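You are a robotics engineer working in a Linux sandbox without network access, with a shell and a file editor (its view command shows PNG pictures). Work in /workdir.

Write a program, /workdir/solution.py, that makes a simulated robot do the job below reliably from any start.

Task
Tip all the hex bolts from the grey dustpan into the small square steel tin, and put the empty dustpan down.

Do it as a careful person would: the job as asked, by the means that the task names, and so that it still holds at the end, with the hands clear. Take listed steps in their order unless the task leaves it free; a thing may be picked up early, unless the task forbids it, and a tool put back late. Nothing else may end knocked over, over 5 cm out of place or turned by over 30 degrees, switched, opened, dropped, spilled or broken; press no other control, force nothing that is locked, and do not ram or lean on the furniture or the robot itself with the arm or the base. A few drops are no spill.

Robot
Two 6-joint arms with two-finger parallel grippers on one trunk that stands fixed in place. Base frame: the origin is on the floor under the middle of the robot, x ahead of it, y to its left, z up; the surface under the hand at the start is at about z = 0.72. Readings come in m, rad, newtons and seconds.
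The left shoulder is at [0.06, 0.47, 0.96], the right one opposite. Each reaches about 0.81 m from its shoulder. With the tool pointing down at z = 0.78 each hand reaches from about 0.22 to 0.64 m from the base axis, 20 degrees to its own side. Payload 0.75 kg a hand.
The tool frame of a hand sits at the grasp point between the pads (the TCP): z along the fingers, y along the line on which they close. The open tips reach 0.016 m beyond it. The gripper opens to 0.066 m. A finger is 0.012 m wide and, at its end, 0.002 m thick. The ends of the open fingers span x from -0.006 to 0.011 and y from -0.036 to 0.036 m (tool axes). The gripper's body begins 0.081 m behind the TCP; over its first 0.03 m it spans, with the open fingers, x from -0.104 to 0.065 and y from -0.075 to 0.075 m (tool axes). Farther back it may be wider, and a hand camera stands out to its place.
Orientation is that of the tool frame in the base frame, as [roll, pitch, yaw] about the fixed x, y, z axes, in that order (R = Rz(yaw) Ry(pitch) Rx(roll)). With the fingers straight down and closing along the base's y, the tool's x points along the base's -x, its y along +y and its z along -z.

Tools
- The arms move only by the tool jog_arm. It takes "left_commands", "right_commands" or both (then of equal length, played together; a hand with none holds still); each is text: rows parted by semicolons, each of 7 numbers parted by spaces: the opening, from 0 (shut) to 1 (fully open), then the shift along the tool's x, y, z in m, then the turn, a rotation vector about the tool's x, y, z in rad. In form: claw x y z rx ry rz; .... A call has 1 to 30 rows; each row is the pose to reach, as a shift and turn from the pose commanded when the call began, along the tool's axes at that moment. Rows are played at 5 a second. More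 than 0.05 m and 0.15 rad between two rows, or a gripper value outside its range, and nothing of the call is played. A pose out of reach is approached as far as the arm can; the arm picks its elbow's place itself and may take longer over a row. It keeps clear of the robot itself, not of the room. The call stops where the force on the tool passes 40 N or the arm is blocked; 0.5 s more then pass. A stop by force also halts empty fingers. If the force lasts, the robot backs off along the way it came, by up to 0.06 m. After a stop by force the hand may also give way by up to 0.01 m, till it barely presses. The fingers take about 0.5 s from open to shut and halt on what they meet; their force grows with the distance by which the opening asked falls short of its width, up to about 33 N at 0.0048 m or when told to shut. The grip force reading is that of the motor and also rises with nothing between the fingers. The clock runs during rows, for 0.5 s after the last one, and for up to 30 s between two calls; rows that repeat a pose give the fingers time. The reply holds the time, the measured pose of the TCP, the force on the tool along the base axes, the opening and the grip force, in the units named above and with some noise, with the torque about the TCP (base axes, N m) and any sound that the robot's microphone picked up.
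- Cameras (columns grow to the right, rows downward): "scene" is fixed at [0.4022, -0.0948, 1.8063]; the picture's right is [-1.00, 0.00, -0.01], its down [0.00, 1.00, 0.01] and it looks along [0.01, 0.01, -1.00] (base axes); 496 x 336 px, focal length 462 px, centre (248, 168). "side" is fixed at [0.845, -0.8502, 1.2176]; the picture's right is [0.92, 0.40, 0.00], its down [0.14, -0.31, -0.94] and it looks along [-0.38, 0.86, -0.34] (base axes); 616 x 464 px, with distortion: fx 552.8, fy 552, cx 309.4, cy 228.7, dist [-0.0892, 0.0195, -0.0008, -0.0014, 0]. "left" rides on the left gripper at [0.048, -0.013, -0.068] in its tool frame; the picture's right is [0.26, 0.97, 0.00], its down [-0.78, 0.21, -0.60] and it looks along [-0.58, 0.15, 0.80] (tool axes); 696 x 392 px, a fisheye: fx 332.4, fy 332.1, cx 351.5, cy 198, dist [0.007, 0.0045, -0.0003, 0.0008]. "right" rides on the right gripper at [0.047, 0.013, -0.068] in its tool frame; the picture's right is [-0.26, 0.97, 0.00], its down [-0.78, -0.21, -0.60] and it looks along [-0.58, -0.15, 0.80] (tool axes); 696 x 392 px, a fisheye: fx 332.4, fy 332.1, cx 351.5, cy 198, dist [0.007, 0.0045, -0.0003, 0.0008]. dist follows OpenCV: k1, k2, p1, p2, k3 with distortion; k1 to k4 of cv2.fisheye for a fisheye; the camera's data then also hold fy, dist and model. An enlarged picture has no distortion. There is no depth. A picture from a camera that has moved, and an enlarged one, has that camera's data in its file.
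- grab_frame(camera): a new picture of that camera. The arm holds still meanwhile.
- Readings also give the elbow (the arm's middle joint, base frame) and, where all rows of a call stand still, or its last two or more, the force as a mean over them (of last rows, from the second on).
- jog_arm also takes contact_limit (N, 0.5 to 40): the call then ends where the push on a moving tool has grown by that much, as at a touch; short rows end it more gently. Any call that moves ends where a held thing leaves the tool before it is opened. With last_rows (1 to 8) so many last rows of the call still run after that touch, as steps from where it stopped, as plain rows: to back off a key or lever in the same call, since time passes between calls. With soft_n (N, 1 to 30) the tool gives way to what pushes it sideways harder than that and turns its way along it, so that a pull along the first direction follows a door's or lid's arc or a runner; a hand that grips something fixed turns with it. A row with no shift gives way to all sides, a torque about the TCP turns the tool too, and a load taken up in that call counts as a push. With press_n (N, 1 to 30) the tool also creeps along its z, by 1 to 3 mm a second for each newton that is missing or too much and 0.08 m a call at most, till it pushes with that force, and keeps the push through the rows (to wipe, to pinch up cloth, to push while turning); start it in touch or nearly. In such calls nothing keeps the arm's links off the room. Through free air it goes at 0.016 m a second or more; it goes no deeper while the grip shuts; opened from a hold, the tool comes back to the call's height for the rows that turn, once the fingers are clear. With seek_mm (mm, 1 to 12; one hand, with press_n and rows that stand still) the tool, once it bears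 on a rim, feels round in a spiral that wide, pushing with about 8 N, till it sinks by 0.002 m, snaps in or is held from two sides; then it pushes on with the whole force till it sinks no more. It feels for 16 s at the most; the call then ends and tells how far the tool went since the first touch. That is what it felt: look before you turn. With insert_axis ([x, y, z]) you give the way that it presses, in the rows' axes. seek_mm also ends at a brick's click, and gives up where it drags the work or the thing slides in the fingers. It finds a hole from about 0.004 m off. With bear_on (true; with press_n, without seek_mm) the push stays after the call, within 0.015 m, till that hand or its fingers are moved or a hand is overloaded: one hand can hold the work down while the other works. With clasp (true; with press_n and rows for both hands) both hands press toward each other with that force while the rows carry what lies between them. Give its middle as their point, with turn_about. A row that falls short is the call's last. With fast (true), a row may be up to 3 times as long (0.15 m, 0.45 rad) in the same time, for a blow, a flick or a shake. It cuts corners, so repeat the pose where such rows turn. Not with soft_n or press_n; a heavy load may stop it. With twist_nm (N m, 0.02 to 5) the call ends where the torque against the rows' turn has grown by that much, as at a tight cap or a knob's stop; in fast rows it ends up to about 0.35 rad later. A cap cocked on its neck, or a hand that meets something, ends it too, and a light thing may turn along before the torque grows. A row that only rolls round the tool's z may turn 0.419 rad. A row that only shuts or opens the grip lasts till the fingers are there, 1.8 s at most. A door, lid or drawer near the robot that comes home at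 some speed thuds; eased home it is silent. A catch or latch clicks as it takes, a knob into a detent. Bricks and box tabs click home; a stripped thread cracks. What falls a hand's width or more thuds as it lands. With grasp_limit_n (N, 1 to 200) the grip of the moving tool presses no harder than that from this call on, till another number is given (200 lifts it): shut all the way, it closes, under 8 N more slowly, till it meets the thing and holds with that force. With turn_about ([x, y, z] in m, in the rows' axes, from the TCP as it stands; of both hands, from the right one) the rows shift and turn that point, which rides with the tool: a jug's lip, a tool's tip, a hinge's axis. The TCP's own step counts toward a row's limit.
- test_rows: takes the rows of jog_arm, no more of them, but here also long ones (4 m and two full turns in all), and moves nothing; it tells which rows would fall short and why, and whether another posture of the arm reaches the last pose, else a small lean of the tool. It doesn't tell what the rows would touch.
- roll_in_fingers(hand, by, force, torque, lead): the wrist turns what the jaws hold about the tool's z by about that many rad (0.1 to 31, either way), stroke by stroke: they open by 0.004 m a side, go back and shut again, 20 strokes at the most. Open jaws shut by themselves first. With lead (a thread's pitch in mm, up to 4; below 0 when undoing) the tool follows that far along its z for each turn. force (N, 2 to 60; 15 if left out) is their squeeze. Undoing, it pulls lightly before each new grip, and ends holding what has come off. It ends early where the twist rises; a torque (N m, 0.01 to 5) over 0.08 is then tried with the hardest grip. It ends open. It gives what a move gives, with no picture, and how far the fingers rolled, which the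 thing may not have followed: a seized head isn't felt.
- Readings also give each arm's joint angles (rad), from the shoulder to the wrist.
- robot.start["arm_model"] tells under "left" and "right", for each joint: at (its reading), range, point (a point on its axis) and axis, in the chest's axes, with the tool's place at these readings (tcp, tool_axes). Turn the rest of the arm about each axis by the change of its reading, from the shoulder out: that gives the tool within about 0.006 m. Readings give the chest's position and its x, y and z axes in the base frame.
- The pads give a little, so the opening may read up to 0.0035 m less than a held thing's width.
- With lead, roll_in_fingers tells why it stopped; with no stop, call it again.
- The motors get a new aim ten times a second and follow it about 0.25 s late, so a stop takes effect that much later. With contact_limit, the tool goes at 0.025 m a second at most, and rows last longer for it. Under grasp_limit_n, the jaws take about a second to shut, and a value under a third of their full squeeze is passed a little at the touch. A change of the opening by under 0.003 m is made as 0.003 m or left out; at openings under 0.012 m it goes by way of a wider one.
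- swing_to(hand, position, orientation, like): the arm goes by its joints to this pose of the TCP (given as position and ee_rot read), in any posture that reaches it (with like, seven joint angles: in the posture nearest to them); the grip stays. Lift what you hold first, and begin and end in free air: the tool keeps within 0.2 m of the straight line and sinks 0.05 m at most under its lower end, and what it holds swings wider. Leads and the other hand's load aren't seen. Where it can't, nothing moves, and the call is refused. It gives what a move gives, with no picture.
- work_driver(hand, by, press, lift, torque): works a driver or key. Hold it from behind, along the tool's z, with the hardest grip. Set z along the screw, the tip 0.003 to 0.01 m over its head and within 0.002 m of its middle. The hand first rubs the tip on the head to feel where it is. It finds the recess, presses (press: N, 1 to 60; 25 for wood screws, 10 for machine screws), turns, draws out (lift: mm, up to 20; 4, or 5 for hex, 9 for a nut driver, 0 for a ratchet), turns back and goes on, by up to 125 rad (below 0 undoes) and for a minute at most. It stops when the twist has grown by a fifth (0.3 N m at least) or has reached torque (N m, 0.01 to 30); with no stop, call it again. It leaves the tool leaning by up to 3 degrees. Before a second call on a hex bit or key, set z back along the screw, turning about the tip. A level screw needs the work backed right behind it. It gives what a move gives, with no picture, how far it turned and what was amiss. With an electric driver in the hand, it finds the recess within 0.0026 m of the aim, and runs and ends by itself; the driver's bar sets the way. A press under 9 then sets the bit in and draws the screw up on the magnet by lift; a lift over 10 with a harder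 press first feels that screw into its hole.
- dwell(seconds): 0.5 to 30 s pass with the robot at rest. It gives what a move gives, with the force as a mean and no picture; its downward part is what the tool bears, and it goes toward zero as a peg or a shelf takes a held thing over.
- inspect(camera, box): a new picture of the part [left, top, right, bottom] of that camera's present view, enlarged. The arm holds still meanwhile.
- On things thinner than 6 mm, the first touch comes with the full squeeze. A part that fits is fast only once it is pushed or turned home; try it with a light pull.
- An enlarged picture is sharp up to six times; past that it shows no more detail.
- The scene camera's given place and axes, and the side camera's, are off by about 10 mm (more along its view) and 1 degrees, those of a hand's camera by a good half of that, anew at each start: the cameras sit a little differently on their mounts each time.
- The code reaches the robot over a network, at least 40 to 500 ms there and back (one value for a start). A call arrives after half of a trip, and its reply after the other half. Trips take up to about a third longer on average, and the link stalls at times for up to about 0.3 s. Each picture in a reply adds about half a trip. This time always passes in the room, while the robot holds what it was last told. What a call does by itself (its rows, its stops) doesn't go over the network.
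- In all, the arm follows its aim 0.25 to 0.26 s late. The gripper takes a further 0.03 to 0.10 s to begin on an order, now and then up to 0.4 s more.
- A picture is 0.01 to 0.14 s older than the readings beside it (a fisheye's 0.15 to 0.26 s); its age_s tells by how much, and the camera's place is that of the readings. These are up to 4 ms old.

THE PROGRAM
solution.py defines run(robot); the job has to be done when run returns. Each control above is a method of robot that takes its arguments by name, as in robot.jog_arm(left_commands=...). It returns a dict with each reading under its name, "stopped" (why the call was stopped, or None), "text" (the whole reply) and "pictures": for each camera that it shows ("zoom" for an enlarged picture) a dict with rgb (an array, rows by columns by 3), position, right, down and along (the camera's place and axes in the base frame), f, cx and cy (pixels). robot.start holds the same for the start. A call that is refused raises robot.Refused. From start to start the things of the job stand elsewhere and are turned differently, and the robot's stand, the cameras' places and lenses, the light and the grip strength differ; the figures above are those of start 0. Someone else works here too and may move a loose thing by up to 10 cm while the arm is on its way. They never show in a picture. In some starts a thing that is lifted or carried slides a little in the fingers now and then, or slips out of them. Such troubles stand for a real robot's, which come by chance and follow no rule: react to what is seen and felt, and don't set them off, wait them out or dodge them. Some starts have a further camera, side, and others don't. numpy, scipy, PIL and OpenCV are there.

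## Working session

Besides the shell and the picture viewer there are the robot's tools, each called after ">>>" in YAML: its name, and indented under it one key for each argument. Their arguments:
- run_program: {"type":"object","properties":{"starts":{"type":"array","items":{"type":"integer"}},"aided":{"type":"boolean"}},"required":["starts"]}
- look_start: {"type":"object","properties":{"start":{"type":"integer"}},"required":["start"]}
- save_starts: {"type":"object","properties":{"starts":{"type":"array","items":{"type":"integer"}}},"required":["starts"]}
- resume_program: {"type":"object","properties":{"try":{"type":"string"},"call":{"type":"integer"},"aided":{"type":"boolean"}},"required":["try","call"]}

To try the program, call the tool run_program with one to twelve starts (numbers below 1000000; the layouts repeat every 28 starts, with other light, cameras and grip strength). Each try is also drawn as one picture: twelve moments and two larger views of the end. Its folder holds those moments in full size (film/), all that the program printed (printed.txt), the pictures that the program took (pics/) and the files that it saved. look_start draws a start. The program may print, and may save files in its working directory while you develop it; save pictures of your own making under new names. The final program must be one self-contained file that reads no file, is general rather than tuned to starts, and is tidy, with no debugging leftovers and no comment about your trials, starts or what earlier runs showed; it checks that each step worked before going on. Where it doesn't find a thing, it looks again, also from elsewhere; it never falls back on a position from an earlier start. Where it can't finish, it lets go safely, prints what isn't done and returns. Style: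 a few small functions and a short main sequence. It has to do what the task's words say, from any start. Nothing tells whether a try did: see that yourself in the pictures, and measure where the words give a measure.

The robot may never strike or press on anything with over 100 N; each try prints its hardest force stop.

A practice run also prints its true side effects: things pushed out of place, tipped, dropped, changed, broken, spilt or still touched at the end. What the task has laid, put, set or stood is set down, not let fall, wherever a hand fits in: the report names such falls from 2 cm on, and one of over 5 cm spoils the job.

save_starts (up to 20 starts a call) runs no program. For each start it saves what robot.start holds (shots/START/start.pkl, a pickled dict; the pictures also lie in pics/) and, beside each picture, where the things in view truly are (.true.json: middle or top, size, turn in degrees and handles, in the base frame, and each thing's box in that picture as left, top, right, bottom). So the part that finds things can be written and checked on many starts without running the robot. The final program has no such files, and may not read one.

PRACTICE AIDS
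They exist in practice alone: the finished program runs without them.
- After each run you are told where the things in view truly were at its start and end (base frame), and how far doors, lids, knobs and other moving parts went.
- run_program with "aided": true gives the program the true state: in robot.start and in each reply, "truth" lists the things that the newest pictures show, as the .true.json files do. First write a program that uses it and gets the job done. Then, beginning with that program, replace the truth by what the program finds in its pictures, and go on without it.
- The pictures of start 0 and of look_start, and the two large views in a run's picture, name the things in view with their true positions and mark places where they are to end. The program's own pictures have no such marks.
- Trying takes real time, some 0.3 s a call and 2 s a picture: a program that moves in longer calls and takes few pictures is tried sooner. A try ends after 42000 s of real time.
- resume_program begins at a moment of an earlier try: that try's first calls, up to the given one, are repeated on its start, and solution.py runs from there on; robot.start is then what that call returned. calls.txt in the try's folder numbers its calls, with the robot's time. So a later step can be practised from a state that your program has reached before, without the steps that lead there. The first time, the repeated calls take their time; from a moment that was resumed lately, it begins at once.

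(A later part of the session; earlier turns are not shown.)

View /workdir/dev/m.png

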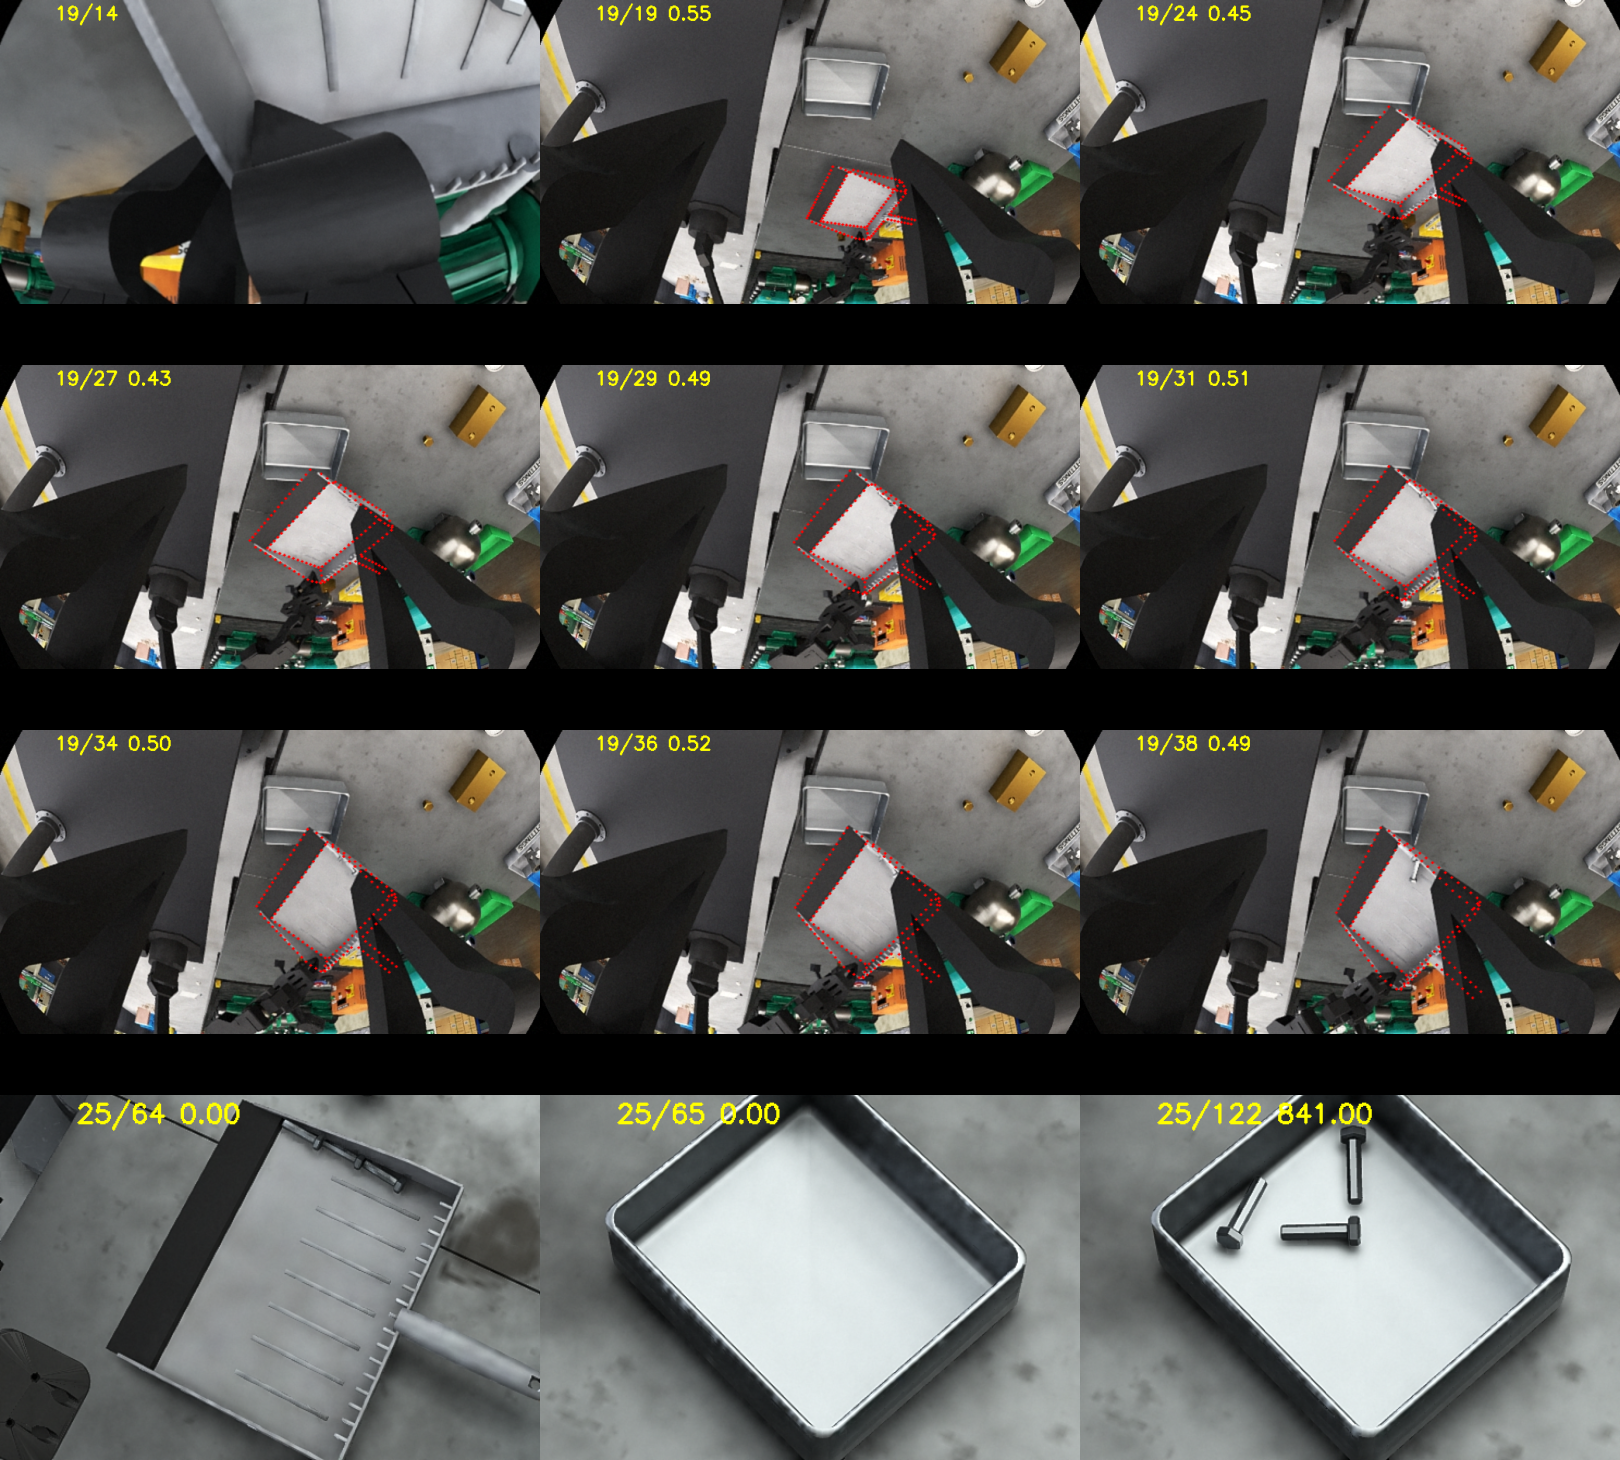

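```bash
cd /workdir/dev; cat p1_vision.py
```

```text
"""Tip the bolts from the dustpan into the tin, then put the dustpan down."""
import cv2
import numpy as np
from numpy import radians as rad
from numpy.linalg import inv, norm
from scipy.optimize import minimize
from scipy.spatial.transform import Rotation

BENCH = 0.72
UP = np.array([0.0, 0.0, 1.0])


# ---------------------------------------------------------------- poses (4 x 4)

def frame(position=(0, 0, 0), rotation=np.eye(3)):
    pose = np.zeros(np.shape(rotation)[:-2] + (4, 4))
    pose[..., :3, :3], pose[..., :3, 3], pose[..., 3, 3] = rotation, position, 1
    return pose


def turn(axes, *angles):
    return Rotation.from_euler(axes, angles).as_matrix().reshape(3, 3)


def place(pose, points):
    return np.asarray(points) @ np.swapaxes(pose[..., :3, :3], -1, -2) + pose[..., None, :3, 3]


def varied(pose, changes):
    """The pose after each change: a shift and a rotation vector, along the base axes."""
    return frame(pose[:3, 3] + changes[..., :3], Rotation.from_rotvec(changes[..., 3:]).as_matrix() @ pose[:3, :3])


def difference(pose, target):
    """The change that takes the pose to the target."""
    return np.r_[target[:3, 3] - pose[:3, 3], Rotation.from_matrix(target[:3, :3] @ pose[:3, :3].T).as_rotvec()]


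def size(change):
    return max(norm(change[:3]), 0.3 * norm(change[3:]))


def pointing_down(facing, lean):
    """A hand whose camera looks toward the heading `facing`, its fingers leaning that way."""
    return turn("ZY", facing, -lean) @ np.diag([-1.0, 1.0, -1.0])


def heading(vector):
    return np.arctan2(vector[1], vector[0])


def level(angle):
    return np.array([np.cos(angle), np.sin(angle), 0.0])


# ---------------------------------------------------------------- shapes

def wire_frame(edges, spacing):
    """Points along edges (from, to, weight, dark side), mirrored in y. Dark side: +1 left, -1 right, 0 any."""
    rows = []
    for a, b, weight, dark in edges:
        a, b = np.array(a, float), np.array(b, float)
        length = norm(b - a)
        count = max(1, round(length / spacing))
        for share in (np.arange(count) + 0.5) / count:
            point, step = a + (b - a) * share, (b - a) * 0.002 / length
            for side in (1, -1):
                flip = np.array([1, side, 1])
                rows.append([*(point * flip), *((point + step) * flip), weight, dark * side])
    return np.array(rows)


# The pan's axes: x toward the lip, z up from its underside. Its handle points along -x.
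PAN = wire_frame([
    ((0.1715, 0, 0.001), (0.1715, 0.121, 0.001), 1.5, 1),       # rubber lip
    ((0.125, 0, 0.006), (0.125, 0.119, 0.006), 2, -1),
    ((0.159, 0.121, 0.006), (-0.005, 0.121, 0.054), 1, 0),      # tops of the walls
    ((-0.005, 0.121, 0.054), (-0.048, 0.120, 0.050), 1, 0),
    ((-0.048, 0.120, 0.050), (-0.048, 0.012, 0.050), 1, 0),
    ((0.120, 0.119, 0.002), (-0.047, 0.118, 0.002), 0.6, 0),    # feet of the walls
    ((-0.047, 0.118, 0.002), (-0.047, 0, 0.002), 0.6, 0),
    ((-0.047, 0.118, 0.002), (-0.048, 0.120, 0.050), 0.6, 0),
    ((-0.055, 0.011, 0.045), (-0.160, 0.011, 0.054), 0.8, 0),   # handle
], 0.014)
TIN = wire_frame([
    ((0.0785, 0, 0.049), (0.0785, 0.058, 0.049), 1, 0),         # rim
    ((0.068, 0.0685, 0.049), (-0.068, 0.0685, 0.049), 1, 0),
    ((-0.0785, 0.058, 0.049), (-0.0785, 0, 0.049), 1, 0),
    ((0.0785, 0.061, 0.049), (0.071, 0.0685, 0.049), 1, 0),
    ((-0.0785, 0.061, 0.049), (-0.071, 0.0685, 0.049), 1, 0),
    ((0.076, 0, 0.002), (0.076, 0.056, 0.002), 0.5, 0),         # feet of the walls
    ((0.066, 0.066, 0.002), (-0.066, 0.066, 0.002), 0.5, 0),
    ((-0.076, 0.056, 0.002), (-0.076, 0, 0.002), 0.5, 0),
], 0.012)


# ---------------------------------------------------------------- seeing

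class View:
    """One picture, with its edges ready to be matched to a wire frame."""

    def __init__(self, picture, name=None):
        self.camera, self.name = picture, name
        self.eye = np.array(picture["position"], float)
        self.axes = np.array([picture["right"], picture["down"], picture["along"]], float)
        self.grey = np.log(cv2.GaussianBlur(picture["rgb"].astype(np.float32).mean(2), (0, 0), 0.7) + 15)
        slope = (cv2.Sobel(self.grey, -1, 1, 0) + 1j * cv2.Sobel(self.grey, -1, 0, 1)) / 8
        slope /= np.hypot(abs(slope), 0.03)
        self.edges = np.dstack([slope.real, slope.imag, (slope ** 2).real, (slope ** 2).imag]).astype(np.float32)
        self.blurred = {}

    def pixels(self, points):
        """Where points show, as column + 1j * row."""
        c, q = self.camera, ((points - self.eye) @ self.axes.T).astype(np.float32)
        across, depth = q[..., 0] + 1j * q[..., 1], np.maximum(q[..., 2], 1e-3)
        if c.get("model") == "fisheye":
            angle = np.arctan2(abs(across), depth)
            spot = across / (abs(across) + 1e-9) * angle * (1 + c["dist"][0] * angle ** 2 + c["dist"][1] * angle ** 4)
        else:
            k, spot = c.get("dist", (0, 0)), across / depth
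            spot = spot * (1 + k[0] * abs(spot) ** 2 + k[1] * abs(spot) ** 4)
        return c["f"] * spot + c["cx"] - 0.5 + 1j * (c["cy"] - 0.5)

    def sample(self, image, pixels, outside=0):
        columns, rows = pixels.real.astype(np.float32), pixels.imag.astype(np.float32)
        return cv2.remap(image, columns, rows, cv2.INTER_LINEAR, borderValue=outside)

    def match(self, shape, poses, blur):
        """How well the shape's edges lie on the picture's at each pose: about 0 by chance, 1 at best."""
        if blur not in self.blurred:
            self.blurred[blur] = cv2.GaussianBlur(self.edges, (0, 0), blur)
        at = self.pixels(place(poses, shape[:, :3]))
        normal = 1j * (self.pixels(place(poses, shape[:, 3:6])) - at)
        normal /= abs(normal) + 1e-9
        field, dark = self.sample(self.blurred[blur], at), shape[:, 7]
        sided = dark * (field[..., 0] * normal.real + field[..., 1] * normal.imag)
        plain = field[..., 2] * (normal ** 2).real + field[..., 3] * (normal ** 2).imag
        return np.where(dark, sided, plain) @ shape[:, 6] / shape[:, 6].sum()


def fit(view, shape, guess, spread, tries=None):
    """The best pose near the guess, and its match. Spread: the errors to expect in x, y, z and the three turns."""
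    random, spread = np.random.default_rng(0), np.array(spread, float)
    reach = norm(guess[:3, 3] - view.eye) / view.camera["f"]
    unit = np.minimum(spread, reach * np.array([1, 1, 1, 8, 8, 8]))

    def merit(changes, blur, points=shape):
        parts = np.array_split(changes, len(changes) // 4000 + 1)
        match = np.concatenate([view.match(points, varied(guess, part), blur) for part in parts])
        return match - 0.004 / blur * ((changes / spread) ** 2).sum(1)

    def slope(x, blur):
        values = merit((x + np.vstack([np.zeros(6), np.eye(6) * 0.3, np.eye(6) * -0.3])) * unit, blur)
        return -values[0], (values[7:] - values[1:7]) / 0.6

    best = random.normal(size=(30000, 6)) * spread if tries is None else tries
    best = best[np.argsort(-merit(best, 4, shape[::3]))[:150]]
    for blur, stride, keep in ((4, 4, 100), (3, 3, 60), (3, 2, 30), (2, 1.5, 8)):
        near = best[:, None] + random.normal(size=(len(best), 24, 6)) * unit * stride
        near[:, 0] = best
        values = merit(near.reshape(-1, 6), blur).reshape(len(best), -1)
        best = near[np.arange(len(best)), values.argmax(1)][np.argsort(-values.max(1))[:keep]]
    for blur in (2.5, 1.2):
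        best = unit * [minimize(slope, x / unit, (blur,), "BFGS", True, options={"maxiter": 25}).x for x in best]
    pose = varied(guess, best[merit(best, 1.2).argmax()])
    return pose, view.match(shape, pose[None], 1.2)[0]


def search(view, shape):
    """The best pose anywhere on the bench in front of the robot, and its match."""
    grid = np.mgrid[-0.3:0.3:0.014, -0.5:0.5:0.014, 0:1, 0:1, 0:1, -np.pi:np.pi:rad(10)].reshape(6, -1).T
    pose, _ = fit(view, shape, frame((0.5, -0.1, BENCH)), (9, 9, 0.005, 0.01, 0.01, 99), grid)
    return fit(view, shape, pose, (0.01, 0.01, 0.015, 0.03, 0.03, 0.05))


def look(robot, camera):
    return View(robot.grab_frame(camera=camera)["pictures"][camera], camera)


def bolt_spots(robot, view, pose, xs, ys):
    """The points of this patch of a floor that show a bolt in a close-up: bolts have corners, ribs and rims don't."""
    x, y = np.meshgrid(np.arange(*xs, 0.001), np.arange(*ys, 0.001))
    patch = place(pose, np.dstack([x, y, np.full_like(x, 0.005)]))
    at = view.pixels(patch)
    box = np.clip([at.real.min() - 6, at.imag.min() - 6, at.real.max() + 6, at.imag.max() + 6], 0, view.grey.shape[::-1] * 2)
    close = View(robot.inspect(camera=view.name, box=[int(v) for v in box])["pictures"]["zoom"], view.name)
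    flat = cv2.GaussianBlur(close.sample(close.grey, close.pixels(patch), np.nan), (7, 7), 1.2)
    return patch[cv2.cornerMinEigenVal(flat, 11) > 0.01]
```

```bash
cd /workdir/dev; cat p2_arm.py; cat p3_task.py; cat p9_debug.py; cat build.sh; cat log.sh; cat summ.py
```

```text
# ---------------------------------------------------------------- moving

class Trouble(Exception):
    """A step has not worked."""


class Arm:
    """One arm. It steers a frame that rides with the tool (tip): the TCP itself, or a place on what it holds."""

    def __init__(self, robot, side):
        self.robot, self.side, self.opening, self.tip = robot, side, 1.0, frame()
        self.read(robot.start)
        self.aim = self.pose
        camera = View(robot.start["pictures"][side])
        self.mount = inv(self.pose) @ frame(camera.eye, camera.axes.T)

    def read(self, reply):
        self.pose = frame(reply[self.side + "_position"], turn("xyz", *reply[self.side + "_ee_rot"]))
        self.width = reply[self.side + "_width"]

    def holds(self):
        return self.opening == 0 and 0.0015 < self.width < 0.012

    def jog(self, change, step=0.025, rows=1):
        """Change the commanded pose (aim) of the tip, starting and stopping softly."""
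        count = int(np.clip(np.ceil(size(change) / step), rows, 30))
        shares = (1 - np.cos(np.linspace(0, np.pi, count + 1)[1:])) / 2
        aims = varied(self.aim @ self.tip, np.outer(shares, change)) @ inv(self.tip)
        text = "; ".join(" ".join(f"{v:.5f}" for v in (self.opening, *difference(frame(), inv(self.aim) @ aim)))
                         for aim in aims)
        reply = self.robot.jog_arm(**{self.side + "_commands": text})
        self.read(reply)
        self.aim = self.pose if reply["stopped"] else aims[-1]
        if reply["stopped"]:
            raise Trouble(reply["stopped"])

    def reach(self, target, step=0.025, within=0.005):
        """Bring the tip to the target. The soft joints trail their aim, so go on by what is still missing."""
        for _ in range(6):
            self.jog(difference(self.pose @ self.tip, target), step)
            miss = size(difference(self.pose @ self.tip, target))
            if miss < within or size(difference(self.pose, self.aim)) > 0.045:
                break
        if miss > within + 0.02:
            raise Trouble(f"the {self.side} hand does not get to its place")

    def grip(self, opening):
        self.opening = opening
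        self.jog(np.zeros(6), rows=4)

    def look_at(self, eye, point):
        along = (point - eye) / norm(point - eye)
        right = level(heading(along) + np.pi / 2)
        self.reach(frame(eye, np.c_[right, np.cross(along, right), along]) @ inv(self.mount), within=0.035)
        return look(self.robot, self.side)

    def park(self):
        side = 1 if self.side == "left" else -1
        self.reach(frame((0.33, 0.46 * side, 1.08), pointing_down(0, 0)), within=0.04)


# ---------------------------------------------------------------- the job

SHOULDER = np.array([0.06, -0.47, 0.96])
GRIP = frame((-0.008, 0.119, 0.026), pointing_down(np.pi, rad(25)))     # the right hand on the pan's side wall
OVERLOOK = frame((0.20, 0.05, 0.22), pointing_down(np.pi, 0))
BACK = frame((0, 0, -0.10))
SPOUT = frame((0.160, -0.105, 0))                                       # the far corner of the lip
HULL = np.vstack([[(u, v, 0) for u in (0.1715, -0.048) for v in (0.121, -0.121)], (-0.1715, 0, 0.05),
                  place(GRIP, [(x, y, -0.08) for x in (-0.1, 0.065) for y in (-0.075, 0.075)]),
                  place(GRIP, [(x, y, -0.24) for x in (-0.04, 0.04) for y in (-0.04, 0.04)])])
TILTS = rad([0, 10, 18, 25, 32, 40, 50, 60, 72, 84, 96])
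CARRY = BENCH + 0.115


def on_bench(pose):
    return frame((*pose[:2, 3], BENCH), turn("z", heading(pose[:3, 0])))


def survey(robot):
    view = look(robot, "scene")
    (pan, pan_match), (tin, tin_match) = search(view, PAN), search(view, TIN)
    if min(pan_match, tin_match) < 0.4:
        raise Trouble("the dustpan or the tin is not to be seen")
    in_pan = bolt_spots(robot, view, pan, (-0.022, 0.165), (-0.11, 0.11))
    in_tin = bolt_spots(robot, view, tin, (-0.062, 0.062), (-0.054, 0.054))
    return on_bench(pan), on_bench(tin), len(in_pan), len(in_tin)


def take(robot, right, pan):
    right.opening = 0.85
    right.reach(pan @ OVERLOOK, within=0.04)
    seen, match = fit(look(robot, "right"), PAN, pan, (0.03, 0.03, 0.02, 0.06, 0.06, 0.08))
    if match < 0.45:
        raise Trouble("the dustpan is not where it was")
    hand = right.pose[:3, 3]
    seen[:3, 3] = hand + pan[:3, :3] @ seen[:3, :3].T @ (seen[:3, 3] - hand)
    right.reach(seen @ GRIP @ BACK, within=0.01)
    near, match = fit(look(robot, "right"), PAN, seen, (0.012, 0.012, 0.008, 0.025, 0.025, 0.03))
    target = near @ GRIP
    target[2, 3] = BENCH + GRIP[2, 3]
    right.reach(target, 0.015, 0.004)
    right.grip(0)
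    look(robot, "right")
    if not right.holds():
        raise Trouble("the fingers have missed the dustpan's wall")
    right.tip = inv(GRIP) @ SPOUT
    return on_bench(right.pose @ inv(GRIP))


def tilted(spot, facing, tilt=rad(-3), roll=rad(6)):
    return frame(spot, turn("ZXY", facing, roll, tilt))


def pouring(tin, course, tilt):
    """The spout's pose at this tilt. The bolts leave fastest at a low tilt, so it then keeps short of the middle."""
    facing = np.interp(tilt, TILTS[[0, -1]], course)
    short, height = np.interp(tilt, rad([25, 70]), [0.025, 0.005]), np.interp(tilt, rad([0, 20]), [0.095, 0.075])
    spot = tin[:3, 3] - short * level(course[0] - rad(20)) + height * UP
    return tilted(spot, facing, tilt, np.interp(tilt, rad([0, 20, 45, 96]), rad([6, 9, 16, 34])))


def plan(tin, home):
    def risk(course):
        pans = np.array([pouring(tin, course, tilt) for tilt in TILTS[::2]]) @ inv(SPOUT)
        wrists, (x, _, z) = place(pans @ GRIP, [(0, 0, -0.2)])[:, 0], place(pans, HULL).T
        stretch = 0.58 - norm(wrists - SHOULDER, axis=1).max()
        bend = ((pans[-1] @ GRIP)[:3, 3] - wrists[-1]) @ level(heading(wrists[-1] - SHOULDER) - np.pi / 2)
        stand = np.maximum(x - 0.2, z - 0.86).min()
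        clutter = np.maximum(home[0, 3] + 0.195 - x, z - 1.01).min()
        return np.exp(-np.array([stretch, bend - 0.04, stand, clutter - 0.02]) / (0.03, 0.02, 0.02, 0.02)).sum() + 0.05 * np.ptp(course)
    return min((rad([a, b]) for a in range(100, 200, 5) for b in range(a, 230, 5)), key=risk)


class Watch:
    """The left hand's camera, held still on the tin."""

    def __init__(self, left, tin):
        self.robot, self.tin = left.robot, tin
        eye = np.maximum(tin[:3, 3] + (-0.22, 0.27, 0.45), (0.2, -1, 0))
        self.view = left.look_at(eye, tin[:3, 3] + (0, -0.09, 0.12))
        self.tin_seen, self.match = fit(self.view, TIN, tin, (0.035, 0.035, 0.02, 0.06, 0.06, 0.08))
        if self.match < 0.5:
            raise Trouble("the tin is not where it was")

    def update(self, right):
        """Measure where the pan hangs in the hand and where the tin stands from there. Gives the pan as seen."""
        self.view, to_seen = look(self.robot, "left"), self.tin_seen @ inv(self.tin)
        if self.view.match(TIN, self.tin_seen[None], 2)[0] < 0.3 * self.match:
            moved, match = fit(self.view, TIN, self.tin_seen, (0.06, 0.06, 0.003, 0.01, 0.01, 0.8))
            self.tin = on_bench(inv(to_seen) @ moved) if match > 0.4 else self.tin
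            raise Trouble("the tin has moved")
        guess = to_seen @ right.pose @ right.tip @ inv(SPOUT)
        seen, match = fit(self.view, PAN, guess, (0.02, 0.02, 0.015, 0.08, 0.08, 0.08))
        if match < 0.33:
            return None
        pan = inv(to_seen) @ seen
        shift = frame(right.pose[:3, 3] - (pan @ GRIP)[:3, 3])
        self.tin, right.tip = shift @ self.tin, inv(right.pose) @ shift @ pan @ SPOUT
        return seen


def gather(right, watch, pan):
    """Lift the pan and roll it, so that the bolts slide against the far wall."""
    aside = 0.035 * level(heading(pan[:3, 3] - watch.tin[:3, 3])) + (-0.02, 0, 0)
    spot, facing = (pan @ SPOUT)[:3, 3] + aside, heading(pan[:3, 0])
    right.reach(frame(0.3 * aside + 0.035 * UP) @ pan @ SPOUT, 0.008, 0.015)
    for roll in rad([28, 38]):
        right.reach(tilted(spot + 0.055 * UP, facing, roll=roll), 0.012, 0.015)
        right.reach(tilted(spot + 0.10 * UP, facing), 0.012, 0.025)
        seen = watch.update(right)
        if seen is None:
            raise Trouble("the dustpan is not to be seen in the hand")
        if not len(bolt_spots(watch.robot, watch.view, seen, (-0.02, 0.115), (-0.045, 0.10))):
            return
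    raise Trouble("the bolts do not gather")


def carry(right, target):
    """Level the pan at a height that clears the tin, and move it over the target."""
    now = right.pose @ right.tip
    for pose, facing in ((now, heading(now[:3, 1]) - np.pi / 2), (target, heading(target[:3, 0]))):
        right.reach(tilted((*pose[:2, 3], CARRY), facing), 0.012, 0.012)


def pour(right, watch, course):
    carry(right, pouring(watch.tin, course, 0))
    for tilt in TILTS:
        if watch.update(right) is None and tilt < rad(30):
            raise Trouble("the dustpan is not to be seen over the tin")
        right.reach(pouring(watch.tin, course, tilt), 0.012, 0.008)
    watch.update(right)
    for tilt in rad([60, 25]):
        right.reach(frame(0.03 * UP) @ pouring(watch.tin, course, tilt), 0.015, 0.02)


def put_down(right, home, tin):
    away = level(heading(home[:3, 3] - tin[:3, 3]))
    while (abs(place(inv(home) @ tin, TIN[:, :3]))[:, :2] < (0.19, 0.14)).all(1).any():
        home = frame(0.005 * away) @ home
    carry(right, frame(0.02 * away + (-0.02, 0, 0)) @ home @ SPOUT)
    right.tip = frame()
    right.reach(frame(0.04 * UP) @ home @ GRIP, 0.012, 0.012)
    right.reach(home @ GRIP, 0.006)


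def let_go(right):
    right.tip = frame()
    if right.opening == 0:
        right.grip(0.7)
    if right.pose[2, 3] < BENCH + 0.15:
        right.reach(right.pose @ BACK, 0.015, 0.04)


def run(robot):
    left, right = Arm(robot, "left"), Arm(robot, "right")
    home, poured = None, False
    for attempt in range(6):
        try:
            left.park()
            right.park()
            pan, tin, in_pan, in_tin = survey(robot)
            if in_tin and not in_pan:
                return
            watch = Watch(left, tin)
            pan = take(robot, right, pan)
            home = pan if home is None else home
            gather(right, watch, pan)
            pour(right, watch, plan(tin, home))
        except Trouble as trouble:
            print(trouble)
        try:
            if right.holds():
                put_down(right, home, watch.tin)
        except Trouble as trouble:
            print(trouble)
        let_go(right)
    print("not done")


# ---- development harness
import sys, pickle
_run, _fit, _plan = run, fit, plan
FITS = []
class Spy:
    def __init__(s, robot):
        s.robot, s.start, s.Refused, s.n, s.things, s.log = robot, robot.start, robot.Refused, 0, {}, []
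    def __getattr__(s, name):
        def call(**kw):
            r = getattr(s.robot, name)(**kw); s.n += 1
            s.log.append((s.n, name, kw, {k: v for k, v in r.items() if k != 'pictures'}))
            f = sys._getframe(1); who = []
            while f and f.f_code.co_name != 'run': who.append(f.f_code.co_name); f = f.f_back
            o = f"{s.n:3d} {r.get('time', 0):5.1f} {who[-1] if who else '':8s}"
            if name == 'jog_arm':
                k = 'left' if 'left_commands' in kw else 'right'
                o += f" {k[0]} {np.round(1000*np.array(r[k+'_position'])).astype(int)} w{1000*r[k+'_width']:.1f} F{np.round(r[k+'_wrist_force']).astype(int)}"
            else: o += ' ' + name + ' ' + str(kw.get('camera'))
            T = {}
            for t in r.get('truth') or []: T.setdefault(t['name'], []).append(t)
            if 'dustpan' in T and name == 'jog_arm':
                p = T['dustpan'][0]
                o += f" | pan{np.round(1000*np.array(p['centre'])).astype(int)} y{p['yaw']} t{p['tilt']} f{p['foot_top_z'][0]}"
                if 'drip tray' in T:
                    c = np.array(T['drip tray'][0]['centre'])
                    if 'tin' not in s.things or norm(s.things['tin'] - c) > 0.002: o += f" TIN{c}"; s.things['tin'] = c
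                    o += ' b' + ''.join(str(np.round(1000*(np.array(b['centre']) - c + [0, 0, .025])).astype(int)).replace('  ', ' ') for b in T.get('hex bolt', []))
            print(o + (' STOP ' + r['stopped'] if r.get('stopped') else ''))
            return r
        return call
def fit(view, shape, guess, spread, tries=None):
    pose, m = _fit(view, shape, guess, spread, tries)
    d = difference(guess, pose)
    FITS.append((SPY.n, 'pan' if shape is PAN else 'tin' if shape is TIN else 'x', guess, pose, m))
    if tries is None: print(f"      fit {FITS[-1][1]} {m:.2f} at{np.round(1000*pose[:3,3]).astype(int)} ypr{np.round(Rotation.from_matrix(pose[:3,:3]).as_euler('ZYX',degrees=True)).astype(int)} d{np.round(1000*d[:3]).astype(int)}{np.round(np.degrees(d[3:])).astype(int)}")
    return pose, m
_spots = bolt_spots
def bolt_spots(robot, view, pose, xs, ys):
    r = _spots(robot, view, pose, xs, ys); FITS.append((SPY.n, 'spots', (xs, ys), pose, len(r))); print('      spots', len(r)); return r
def plan(*a):
    c = _plan(*a); print('      course', np.degrees(c)); return c
def run(robot):
    global SPY
    out = sys.stdout; sys.stdout = open('out.txt', 'w', buffering=1)
    SPY = Spy(robot)
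    try: _run(SPY)
    finally:
        pickle.dump((SPY.log, FITS), open('log.pkl', 'wb')); sys.stdout = out
#!/bin/bash
cd /workdir/dev
cat p1_vision.py p2_arm.py p3_task.py > prog.py
if [ "$1" = final ]; then cp prog.py ../solution.py; else cat prog.py p9_debug.py > ../solution.py; fi
python3 -c "import prog" && wc -l ../solution.py
#!/bin/bash
# log.sh RUN FROM TO
awk -v a=$2 -v b=$3 '{ if ($1 ~ /^[0-9]+$/) n=$1; if (n>=a && n<=b) print }' /workdir/runs/$1/out.txt | grep -v "grab_frame\|inspect" | sed 's/  */ /g; s/\[ /[/g; s/stopped in row//; s/the commanded pose is now the measured one//; s/ F\[[^]]*\]//' | cut -c1-${4:-150}
from util import *
import re
for pat in sys.argv[1:]:
  for d in sorted(glob.glob('/workdir/runs/'+pat+'*'),key=lambda d:(d.split('_')[0],int(d.split('start')[1]))):
    try: log,fits=pickle.load(open(d+'/log.pkl','rb'))
    except Exception as e: print(d,'no log'); continue
    txt=open(d+'/out.txt').read().split('\n'); o=f"{d.split('/')[-1]:>16} n{log[-1][0]}"
    T={}; hist=[]
    for n,name,kw,r in log:
        C={}
        for t in r.get('truth') or []: C.setdefault(t['name'],[]).append(t)
        T.update(C)
        if 'drip tray' in C: hist.append((n,np.array(C['drip tray'][0]['centre']),C['drip tray'][0]['yaw']))
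    if T:
        tin=T['drip tray'][0]; P=frame((*tin['centre'][:2],.72),turn('z',rad(tin['yaw']))); B=place(inv(P),[b['centre'] for b in T['hex bolt']])
        o+=f" in{((abs(B[:,0])<.078)&(abs(B[:,1])<.068)&(B[:,2]<.05)).sum()}/{len(B)} tilt{T['dustpan'][0]['tilt']}"
        o+=' tinmoves'+str([(b[0],int(1000*norm(a[1]-b[1])),int(b[2]-a[2])) for a,b in zip(hist,hist[1:]) if norm(a[1]-b[1])>0.0012 or abs(a[2]-b[2])>1]).replace(' ','')
    m=[f[4] for f in fits if f[1]=='pan' and f[4]>0.27]
    o+=f" minpan{min(m):.2f} spots{[f[4] for f in fits if f[1]=='spots']}".replace(', ',',')
    last=''
    for l in txt:
        if re.match(r'\s*\d+ ',l): last=l.split()[0]+':'+l.split()[2]
        elif l and not l.startswith(' '): o+=f" [{last} {'SLIP' if 'left the tool' in l else 'FORCE' if 'force' in l else l[:40]}]"
    print(o)
```

```bash
cd /workdir/dev; ./log.sh 012_start19 40 110 170; ls ../runs/012_start19 ../runs/012_start19/pics | head -80; cat show.py
```

```text
 40 59.8 pour r [383 -96 1033] w2.9 | pan[396 5 979] y-170.0 t52 f0.8 b[14 -49 10][59 20 168][32 16 138]
 fit pan 0.55 at[430 2 954] ypr[-169 49 25] d[-1 -1 4][1 1 2]
 42 62.2 pour r [354 -68 1045] w2.9 | pan[370 28 982] y-157.0 t61 f0.785 b[14 -49 10][44 32 160][22 23 127]
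 fit pan 0.58 at[407 22 960] ypr[-158 56 35] d[0 -4 1][3 0 2]
 44 64.9 pour r [321 -32 1071] w2.6 | pan[343 57 997] y-135.0 t74 f0.788 b[14 -49 10][31 47 166][17 33 131]
 fit pan 0.62 at[383 48 982] ypr[-135 62 57] d[4 -5 3][1 1 0]
 46 67.7 pour r [285 0 1085] w2.6 | pan[311 82 1003] y-107.0 t86 f0.791 b[14 -49 10][12 62 167][5 42 133]
 fit pan 0.69 at[353 80 993] ypr[-105 60 85] d[5 4 4][-1 0 -1]
 48 70.3 pour r [249 12 1080] w2.6 | pan[276 89 994] y-85.0 t96 f0.781 b[14 -49 10][-34 57 141][-21 35 111]
 fit pan 0.37 at[321 93 985] ypr[-83 59 101] d[4 1 1][3 2 1]
 50 74.5 pour r [328 -53 1058] w2.6 | pan[347 34 980] y-147.0 t66 f0.775 b[14 -49 10][-15 -179 -716][-31 10 9]
 51 75.6 pour r [334 -56 1078] w2.6 | pan[353 35 1005] y-151.0 t65 f0.803 b[14 -49 10][-15 -179 -716][-31 10 9]
 52 79.0 pour r [396 -133 990] w2.6 | pan[412 -26 945] y173.0 t30 f0.813 b[14 -49 10][-15 -179 -716][-31 10 9]
 53 82.2 put_down r [416 -157 894] w3.3 | pan[430 -43 865] y166.0 t10 f0.81 b[14 -49 10][-15 -179 -716][-31 10 9]
 54 83.1 put_down r [416 -157 874] w3.3 | pan[428 -43 841] y166.0 t12 f0.783 b[14 -49 10][-15 -179 -716][-31 10 9]
 55 88.3 put_down r [552 -381 872] w3.3 | pan[535 -264 842] y-180.0 t11 f0.775 b[14 -49 10][-15 -179 -716][-31 10 9]
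 56 90.5 put_down r [568 -369 794] w2.6 | pan[554 -254 783] y179.0 t11 f0.72 b[14 -49 10][-15 -179 -716][-31 10 9]
 57 92.8 put_down r [567 -369 759] w2.6 | pan[555 -254 752] y179.0 t0 f0.72 b[14 -49 10][-15 -179 -716][-31 10 9]
 58 94.0 put_down r [567 -369 759] w2.9 | pan[555 -254 752] y179.0 t0 f0.72 b[14 -49 10][-15 -179 -716][-31 10 9]
 59 95.2 put_down r [565 -369 751] w2.6 | pan[554 -254 752] y179.0 t0 f0.72 b[14 -49 10][-15 -179 -716][-31 10 9]
 60 96.3 put_down r [564 -368 748] w2.9 | pan[554 -254 752] y179.0 t0 f0.72 b[14 -49 10][-15 -179 -716][-31 10 9]
 61 98.1 let_go r [562 -377 743] w44.9 | pan[554 -246 752] y179.0 t0 f0.72 b[14 -49 10][-15 -179 -716][-31 10 9]
 62 100.1 let_go r [498 -376 789] w46.2 | pan[532 -243 752] y174.0 t0 f0.72 b[14 -49 10][-15 -179 -716][-31 10 9]
 63 101.4 let_go r [513 -375 829] w46.2 | pan[532 -243 752] y174.0 t0 f0.72 b[14 -49 10][-15 -179 -716][-31 10 9]
 64 105.8 park l [327 458 1083] w66.0 | pan[532 -243 752] y174.0 t0 f0.72 b[14 -49 10][-15 -179 -716][-31 10 9]
 65 109.0 park r [337 -462 1088] w46.2 | pan[532 -243 752] y174.0 t0 f0.72 b[14 -49 10][-15 -179 -716][-31 10 9]
 fit pan 0.68 at[516 -228 703] ypr[175 0 0] d[-2 -1 -10][0 0 0]
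 fit tin 0.78 at[301 87 712] ypr[14 1 1] d[-2 2 -6][1 1 0]
 spots 0
 spots 743
../runs/012_start19:
calls.txt
film
film.png
log.pkl
out.txt
pics
printed.txt
solution.py

../runs/012_start19/pics:
000_left.json
000_left.png
000_right.json
000_right.png
000_scene.json
000_scene.png
000_side.json
000_side.png
004_scene.json
004_scene.png
005_zoom.json
005_zoom.png
006_zoom.json
006_zoom.png
009_left.json
009_left.png
011_right.json
011_right.png
014_right.json
014_right.png
017_right.json
017_right.png
024_left.json
024_left.png
025_zoom.json
025_zoom.png
030_left.json
030_left.png
033_left.json
033_left.png
036_left.json
036_left.png
038_left.json
038_left.png
042_left.json
042_left.png
044_left.json
044_left.png
046_left.json
046_left.png
050_left.json
050_left.png
052_left.json
052_left.png
055_left.json
055_left.png
057_left.json
057_left.png
060_left.json
060_left.png
083_scene.json
083_scene.png
084_zoom.json
084_zoom.png
085_zoom.json
085_zoom.png
from util import *
import os
def shots(d):
    log,fits=pickle.load(open(d+'/log.pkl','rb'))
    files=[f for f in sorted(glob.glob(d+'/pics/*.png')) if not os.path.basename(f).startswith('000')]
    calls=[(n,kw['camera']+('Z' if name=='inspect' else ''),r) for n,name,kw,r in log if name in('grab_frame','inspect')]
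    return [(n,cam,f,[x for x in fits if x[0]==n],r) for (n,cam,r),f in zip(calls,files)]
if __name__=='__main__':
    ims=[]
    for spec in sys.argv[1:]:
        d,cam,*sel=spec.split(':'); d=glob.glob('/workdir/runs/'+d)[0]
        S=[s for s in shots(d) if s[1]==cam or cam=='']
        if sel: S=[s for s in S if str(s[0]) in sel[0].split(',')] if not sel[0].startswith('i') else [S[int(i)] for i in sel[0][1:].split(',') if int(i)<len(S)]
        for n,c,f,F,r in S:
            v=View(load(f))
            im=draw(v,[(PAN if k=='pan' else TIN,p,(255,0,0) if k=='pan' else (0,160,255)) for _,k,g,p,m in F if k!='spots'])
            cv2.putText(im,f"{d.split('start')[1]}/{n} "+' '.join(f'{x[4]:.2f}' for x in F),(70,25),0,0.8,(255,255,0),2); ims.append(im)
    sheet(ims[:15],3 if len(ims)>4 else 2,width=540 if len(ims)>4 else 696)
```

```bash
cd /workdir/dev; ./log.sh 012_start25 40 95 170; cat ../runs/012_start19/printed.txt | head -30
```

```text
 fit pan 0.60 at[443 -116 951] ypr[171 51 27] d[-7 11 12][-2 -3 2]
 41 73.2 pour r [349 -202 1030] w2.6 | pan[408 -101 988] y177.0 t60 f0.793 b[53 10 165][78 9 197][28 12 133]
 fit pan 0.64 at[437 -100 958] ypr[177 53 33] d[1 -2 -1][2 1 0]
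 43 76.6 pour r [329 -156 1050] w2.6 | pan[384 -57 999] y-159.0 t74 f0.79 b[37 37 167][56 45 202][17 29 133]
 fit pan 0.63 at[422 -72 969] ypr[-161 59 54] d[3 -11 -5][1 1 -1]
 45 80.2 pour r [307 -112 1066] w2.6 | pan[357 -15 1006] y-130.0 t86 f0.795 b[19 65 172][32 81 207][6 50 137]
 fit pan 0.60 at[394 -23 990] ypr[-131 61 80] d[-6 8 8][0 0 1]
 47 83.5 pour r [290 -86 1065] w2.6 | pan[337 8 999] y-109.0 t96 f0.786 b[7 78 164][15 100 197][0 57 131]
 fit pan 0.66 at[376 4 988] ypr[-108 58 99] d[-2 3 1][1 0 0]
 49 88.4 pour r [345 -188 1047] w2.6 | pan[403 -90 997] y-173.0 t66 f0.793 b[50 10 167][74 13 199][25 7 135]
 50 89.7 pour r [349 -194 1058] w2.6 | pan[407 -94 1013] y-178.0 t64 f0.812 b[54 12 186][78 13 218][30 11 153]
 51 93.1 pour r [385 -290 966] w2.7 | pan[455 -191 940] y150.0 t30 f0.809 b[89 -49 146][121 -67 163][57 -31 129]
 52 96.6 put_down r [395 -317 890] w3.4 | pan[471 -221 867] y142.0 t13 f0.806 b[100 -64 102][132 -88 102][69 -38 103]
 53 97.9 put_down r [397 -321 875] w3.4 | pan[470 -225 848] y143.0 t15 f0.782 b[96 -68 80][128 -92 79][64 -43 81]
 54 101.9 put_down r [479 -437 865] w3.4 | pan[485 -316 837] y177.0 t16 f0.768 b[38 -176 68][79 -177 67][-2 -174 69]
 55 104.2 put_down r [502 -419 797] w3.4 | pan[508 -295 790] y179.0 t9 f0.727 b[64 -149 30][105 -150 34][24 -148 26]
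 56 105.6 put_down r [497 -421 786] w3.4 | pan[503 -296 779] y178.0 t7 f0.722 b[59 -150 21][99 -151 25][18 -149 19]
 57 108.0 put_down r [493 -423 747] w2.6 | pan[498 -298 752] y179.0 t0 f0.72 b[51 -149 11][91 -154 10][10 -148 11]
 58 109.2 put_down r [496 -422 747] w2.6 | pan[499 -297 752] y179.0 t0 f0.72 b[50 -149 11][90 -153 10][10 -148 11]
 59 111.8 let_go r [495 -421 746] w46.6 | pan[499 -297 752] y179.0 t0 f0.72 b[50 -149 11][90 -153 10][10 -149 11]
 60 114.0 let_go r [452 -422 827] w46.6 | pan[499 -297 752] y179.0 t0 f0.72 b[50 -149 11][90 -153 10][10 -149 11]
 61 118.5 park l [329 454 1077] w66.0 | pan[499 -297 752] y179.0 t0 f0.72 b[50 -149 11][90 -153 10][10 -149 11]
 62 121.8 park r [332 -461 1079] w46.6 | pan[499 -297 752] y179.0 t0 f0.72 b[50 -149 11][90 -153 10][10 -149 11]
 fit pan 0.70 at[478 -269 710] ypr[-179 0 -1] d[-1 2 -7][1 0 0]
 fit tin 0.81 at[361 -4 712] ypr[159 -1 -1] d[-1 3 -5][1 1 0]
 spots 0
 spots 0
 66 130.6 __init__ l [227 214 1120] w66.0 | pan[499 -297 752] y179.0 t0 f0.72 b[50 -149 11][90 -153 10][10 -149 11]
 fit tin 0.71 at[389 -3 719] ypr[159 0 -1] d[28 1 -1][1 0 1]
 68 134.3 take r [278 -321 952] w56.4 | pan[499 -297 752] y179.0 t0 f0.72 b[50 -149 11][90 -153 10][10 -149 11]
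 fit pan 0.67 at[485 -298 714] ypr[180 -2 0] d[7 -30 -6][0 2 -1]
 70 138.4 take r [456 -414 835] w56.4 | pan[499 -297 752] y179.0 t0 f0.72 b[50 -149 11][90 -153 10][10 -149 11]
 fit pan 0.15 at[487 -297 714] ypr[179 -1 0] d[-6 -1 -7][0 -1 -1]
 72 141.9 take r [494 -416 745] w56.4 | pan[499 -297 752] y179.0 t0 f0.72 b[50 -149 11][90 -153 10][10 -149 11]
 73 143.9 take r [495 -418 745] w2.6 | pan[499 -293 752] y180.0 t0 f0.72 b[50 -147 11][90 -151 10][9 -147 11]
 75 146.4 gather r [490 -425 766] w3.1 | pan[495 -300 763] y179.0 t5 f0.72 b[47 -156 13][88 -161 12][7 -156 12]
 76 149.9 gather r [490 -418 892] w3.4 | pan[498 -310 829] y177.0 t34 f0.733 b[52 -191 28][93 -194 27][12 -189 28]
 77 152.8 gather r [492 -445 864] w3.4 | pan[502 -323 845] y177.0 t13 f0.787 b[58 -180 79][98 -183 79][17 -178 80]
 fit pan 0.62 at[517 -308 786] ypr[177 0 12] d[-1 20 -35][-7 -2 -1]
 spots 0
 course [145. 150.]
 80 156.3 pour r [489 -454 871] w3.4 | pan[500 -331 865] y176.0 t6 f0.813 b[57 -183 116][97 -186 113][16 -180 119]
 81 160.1 pour r [393 -330 884] w3.4 | pan[465 -228 878] y146.0 t6 f0.832 b[89 -66 127][121 -90 126][56 -43 128]
 fit pan 0.57 at[475 -211 823] ypr[145 -3 6] d[-3 -6 3][1 1 -1]
 83 162.7 pour r [394 -322 888] w3.4 | pan[465 -219 884] y146.0 t5 f0.837 b[88 -57 131][121 -81 131][55 -35 131]
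 fit pan 0.58 at[476 -202 829] ypr[146 0 5] d[0 1 2][0 0 0]
 85 165.7 pour r [398 -311 907] w3.4 | pan[464 -205 900] y149.0 t13 f0.822 b[88 -48 134][121 -69 141][54 -27 126]
 fit pan 0.63 at[479 -191 846] ypr[148 9 6] d[-2 3 2][0 1 0]
 87 168.8 pour r [395 -304 925] w3.2 | pan[458 -196 916] y152.0 t21 f0.814 b[82 -43 141][115 -62 153][48 -25 128]
 fit pan 0.68 at[478 -186 865] ypr[151 18 7] d[-1 2 3][0 0 2]
 89 171.7 pour r [386 -297 941] w2.7 | pan[447 -188 931] y154.0 t27 f0.81 b[-43 15 13][39 -23 130][-22 41 12]
 fit pan 0.70 at[473 -185 877] ypr[153 25 9] d[1 -1 1][1 -1 2]
 91 174.3 pour r [380 -274 967] w2.7 | pan[442 -167 950] y155.0 t34 f0.811 b[-67 5 11][41 -10 136][-20 48 10]
 fit pan 0.69 at[471 -166 899] ypr[154 31 12] d[0 2 1][0 -1 1]
 93 177.2 pour r [371 -254 990] w2.6 | pan[430 -147 966] y161.0 t42 f0.806 b[-67 5 11][33 -3 137][-20 48 10]
 fit pan 0.69 at[460 -148 920] ypr[160 38 17] d[-2 3 3][1 0 1]
 95 180.3 pour r [360 -226 1017] w2.6 | pan[419 -120 985] y168.0 t52 f0.803 b[-67 5 11][30 7 141][-20 48 10]
```

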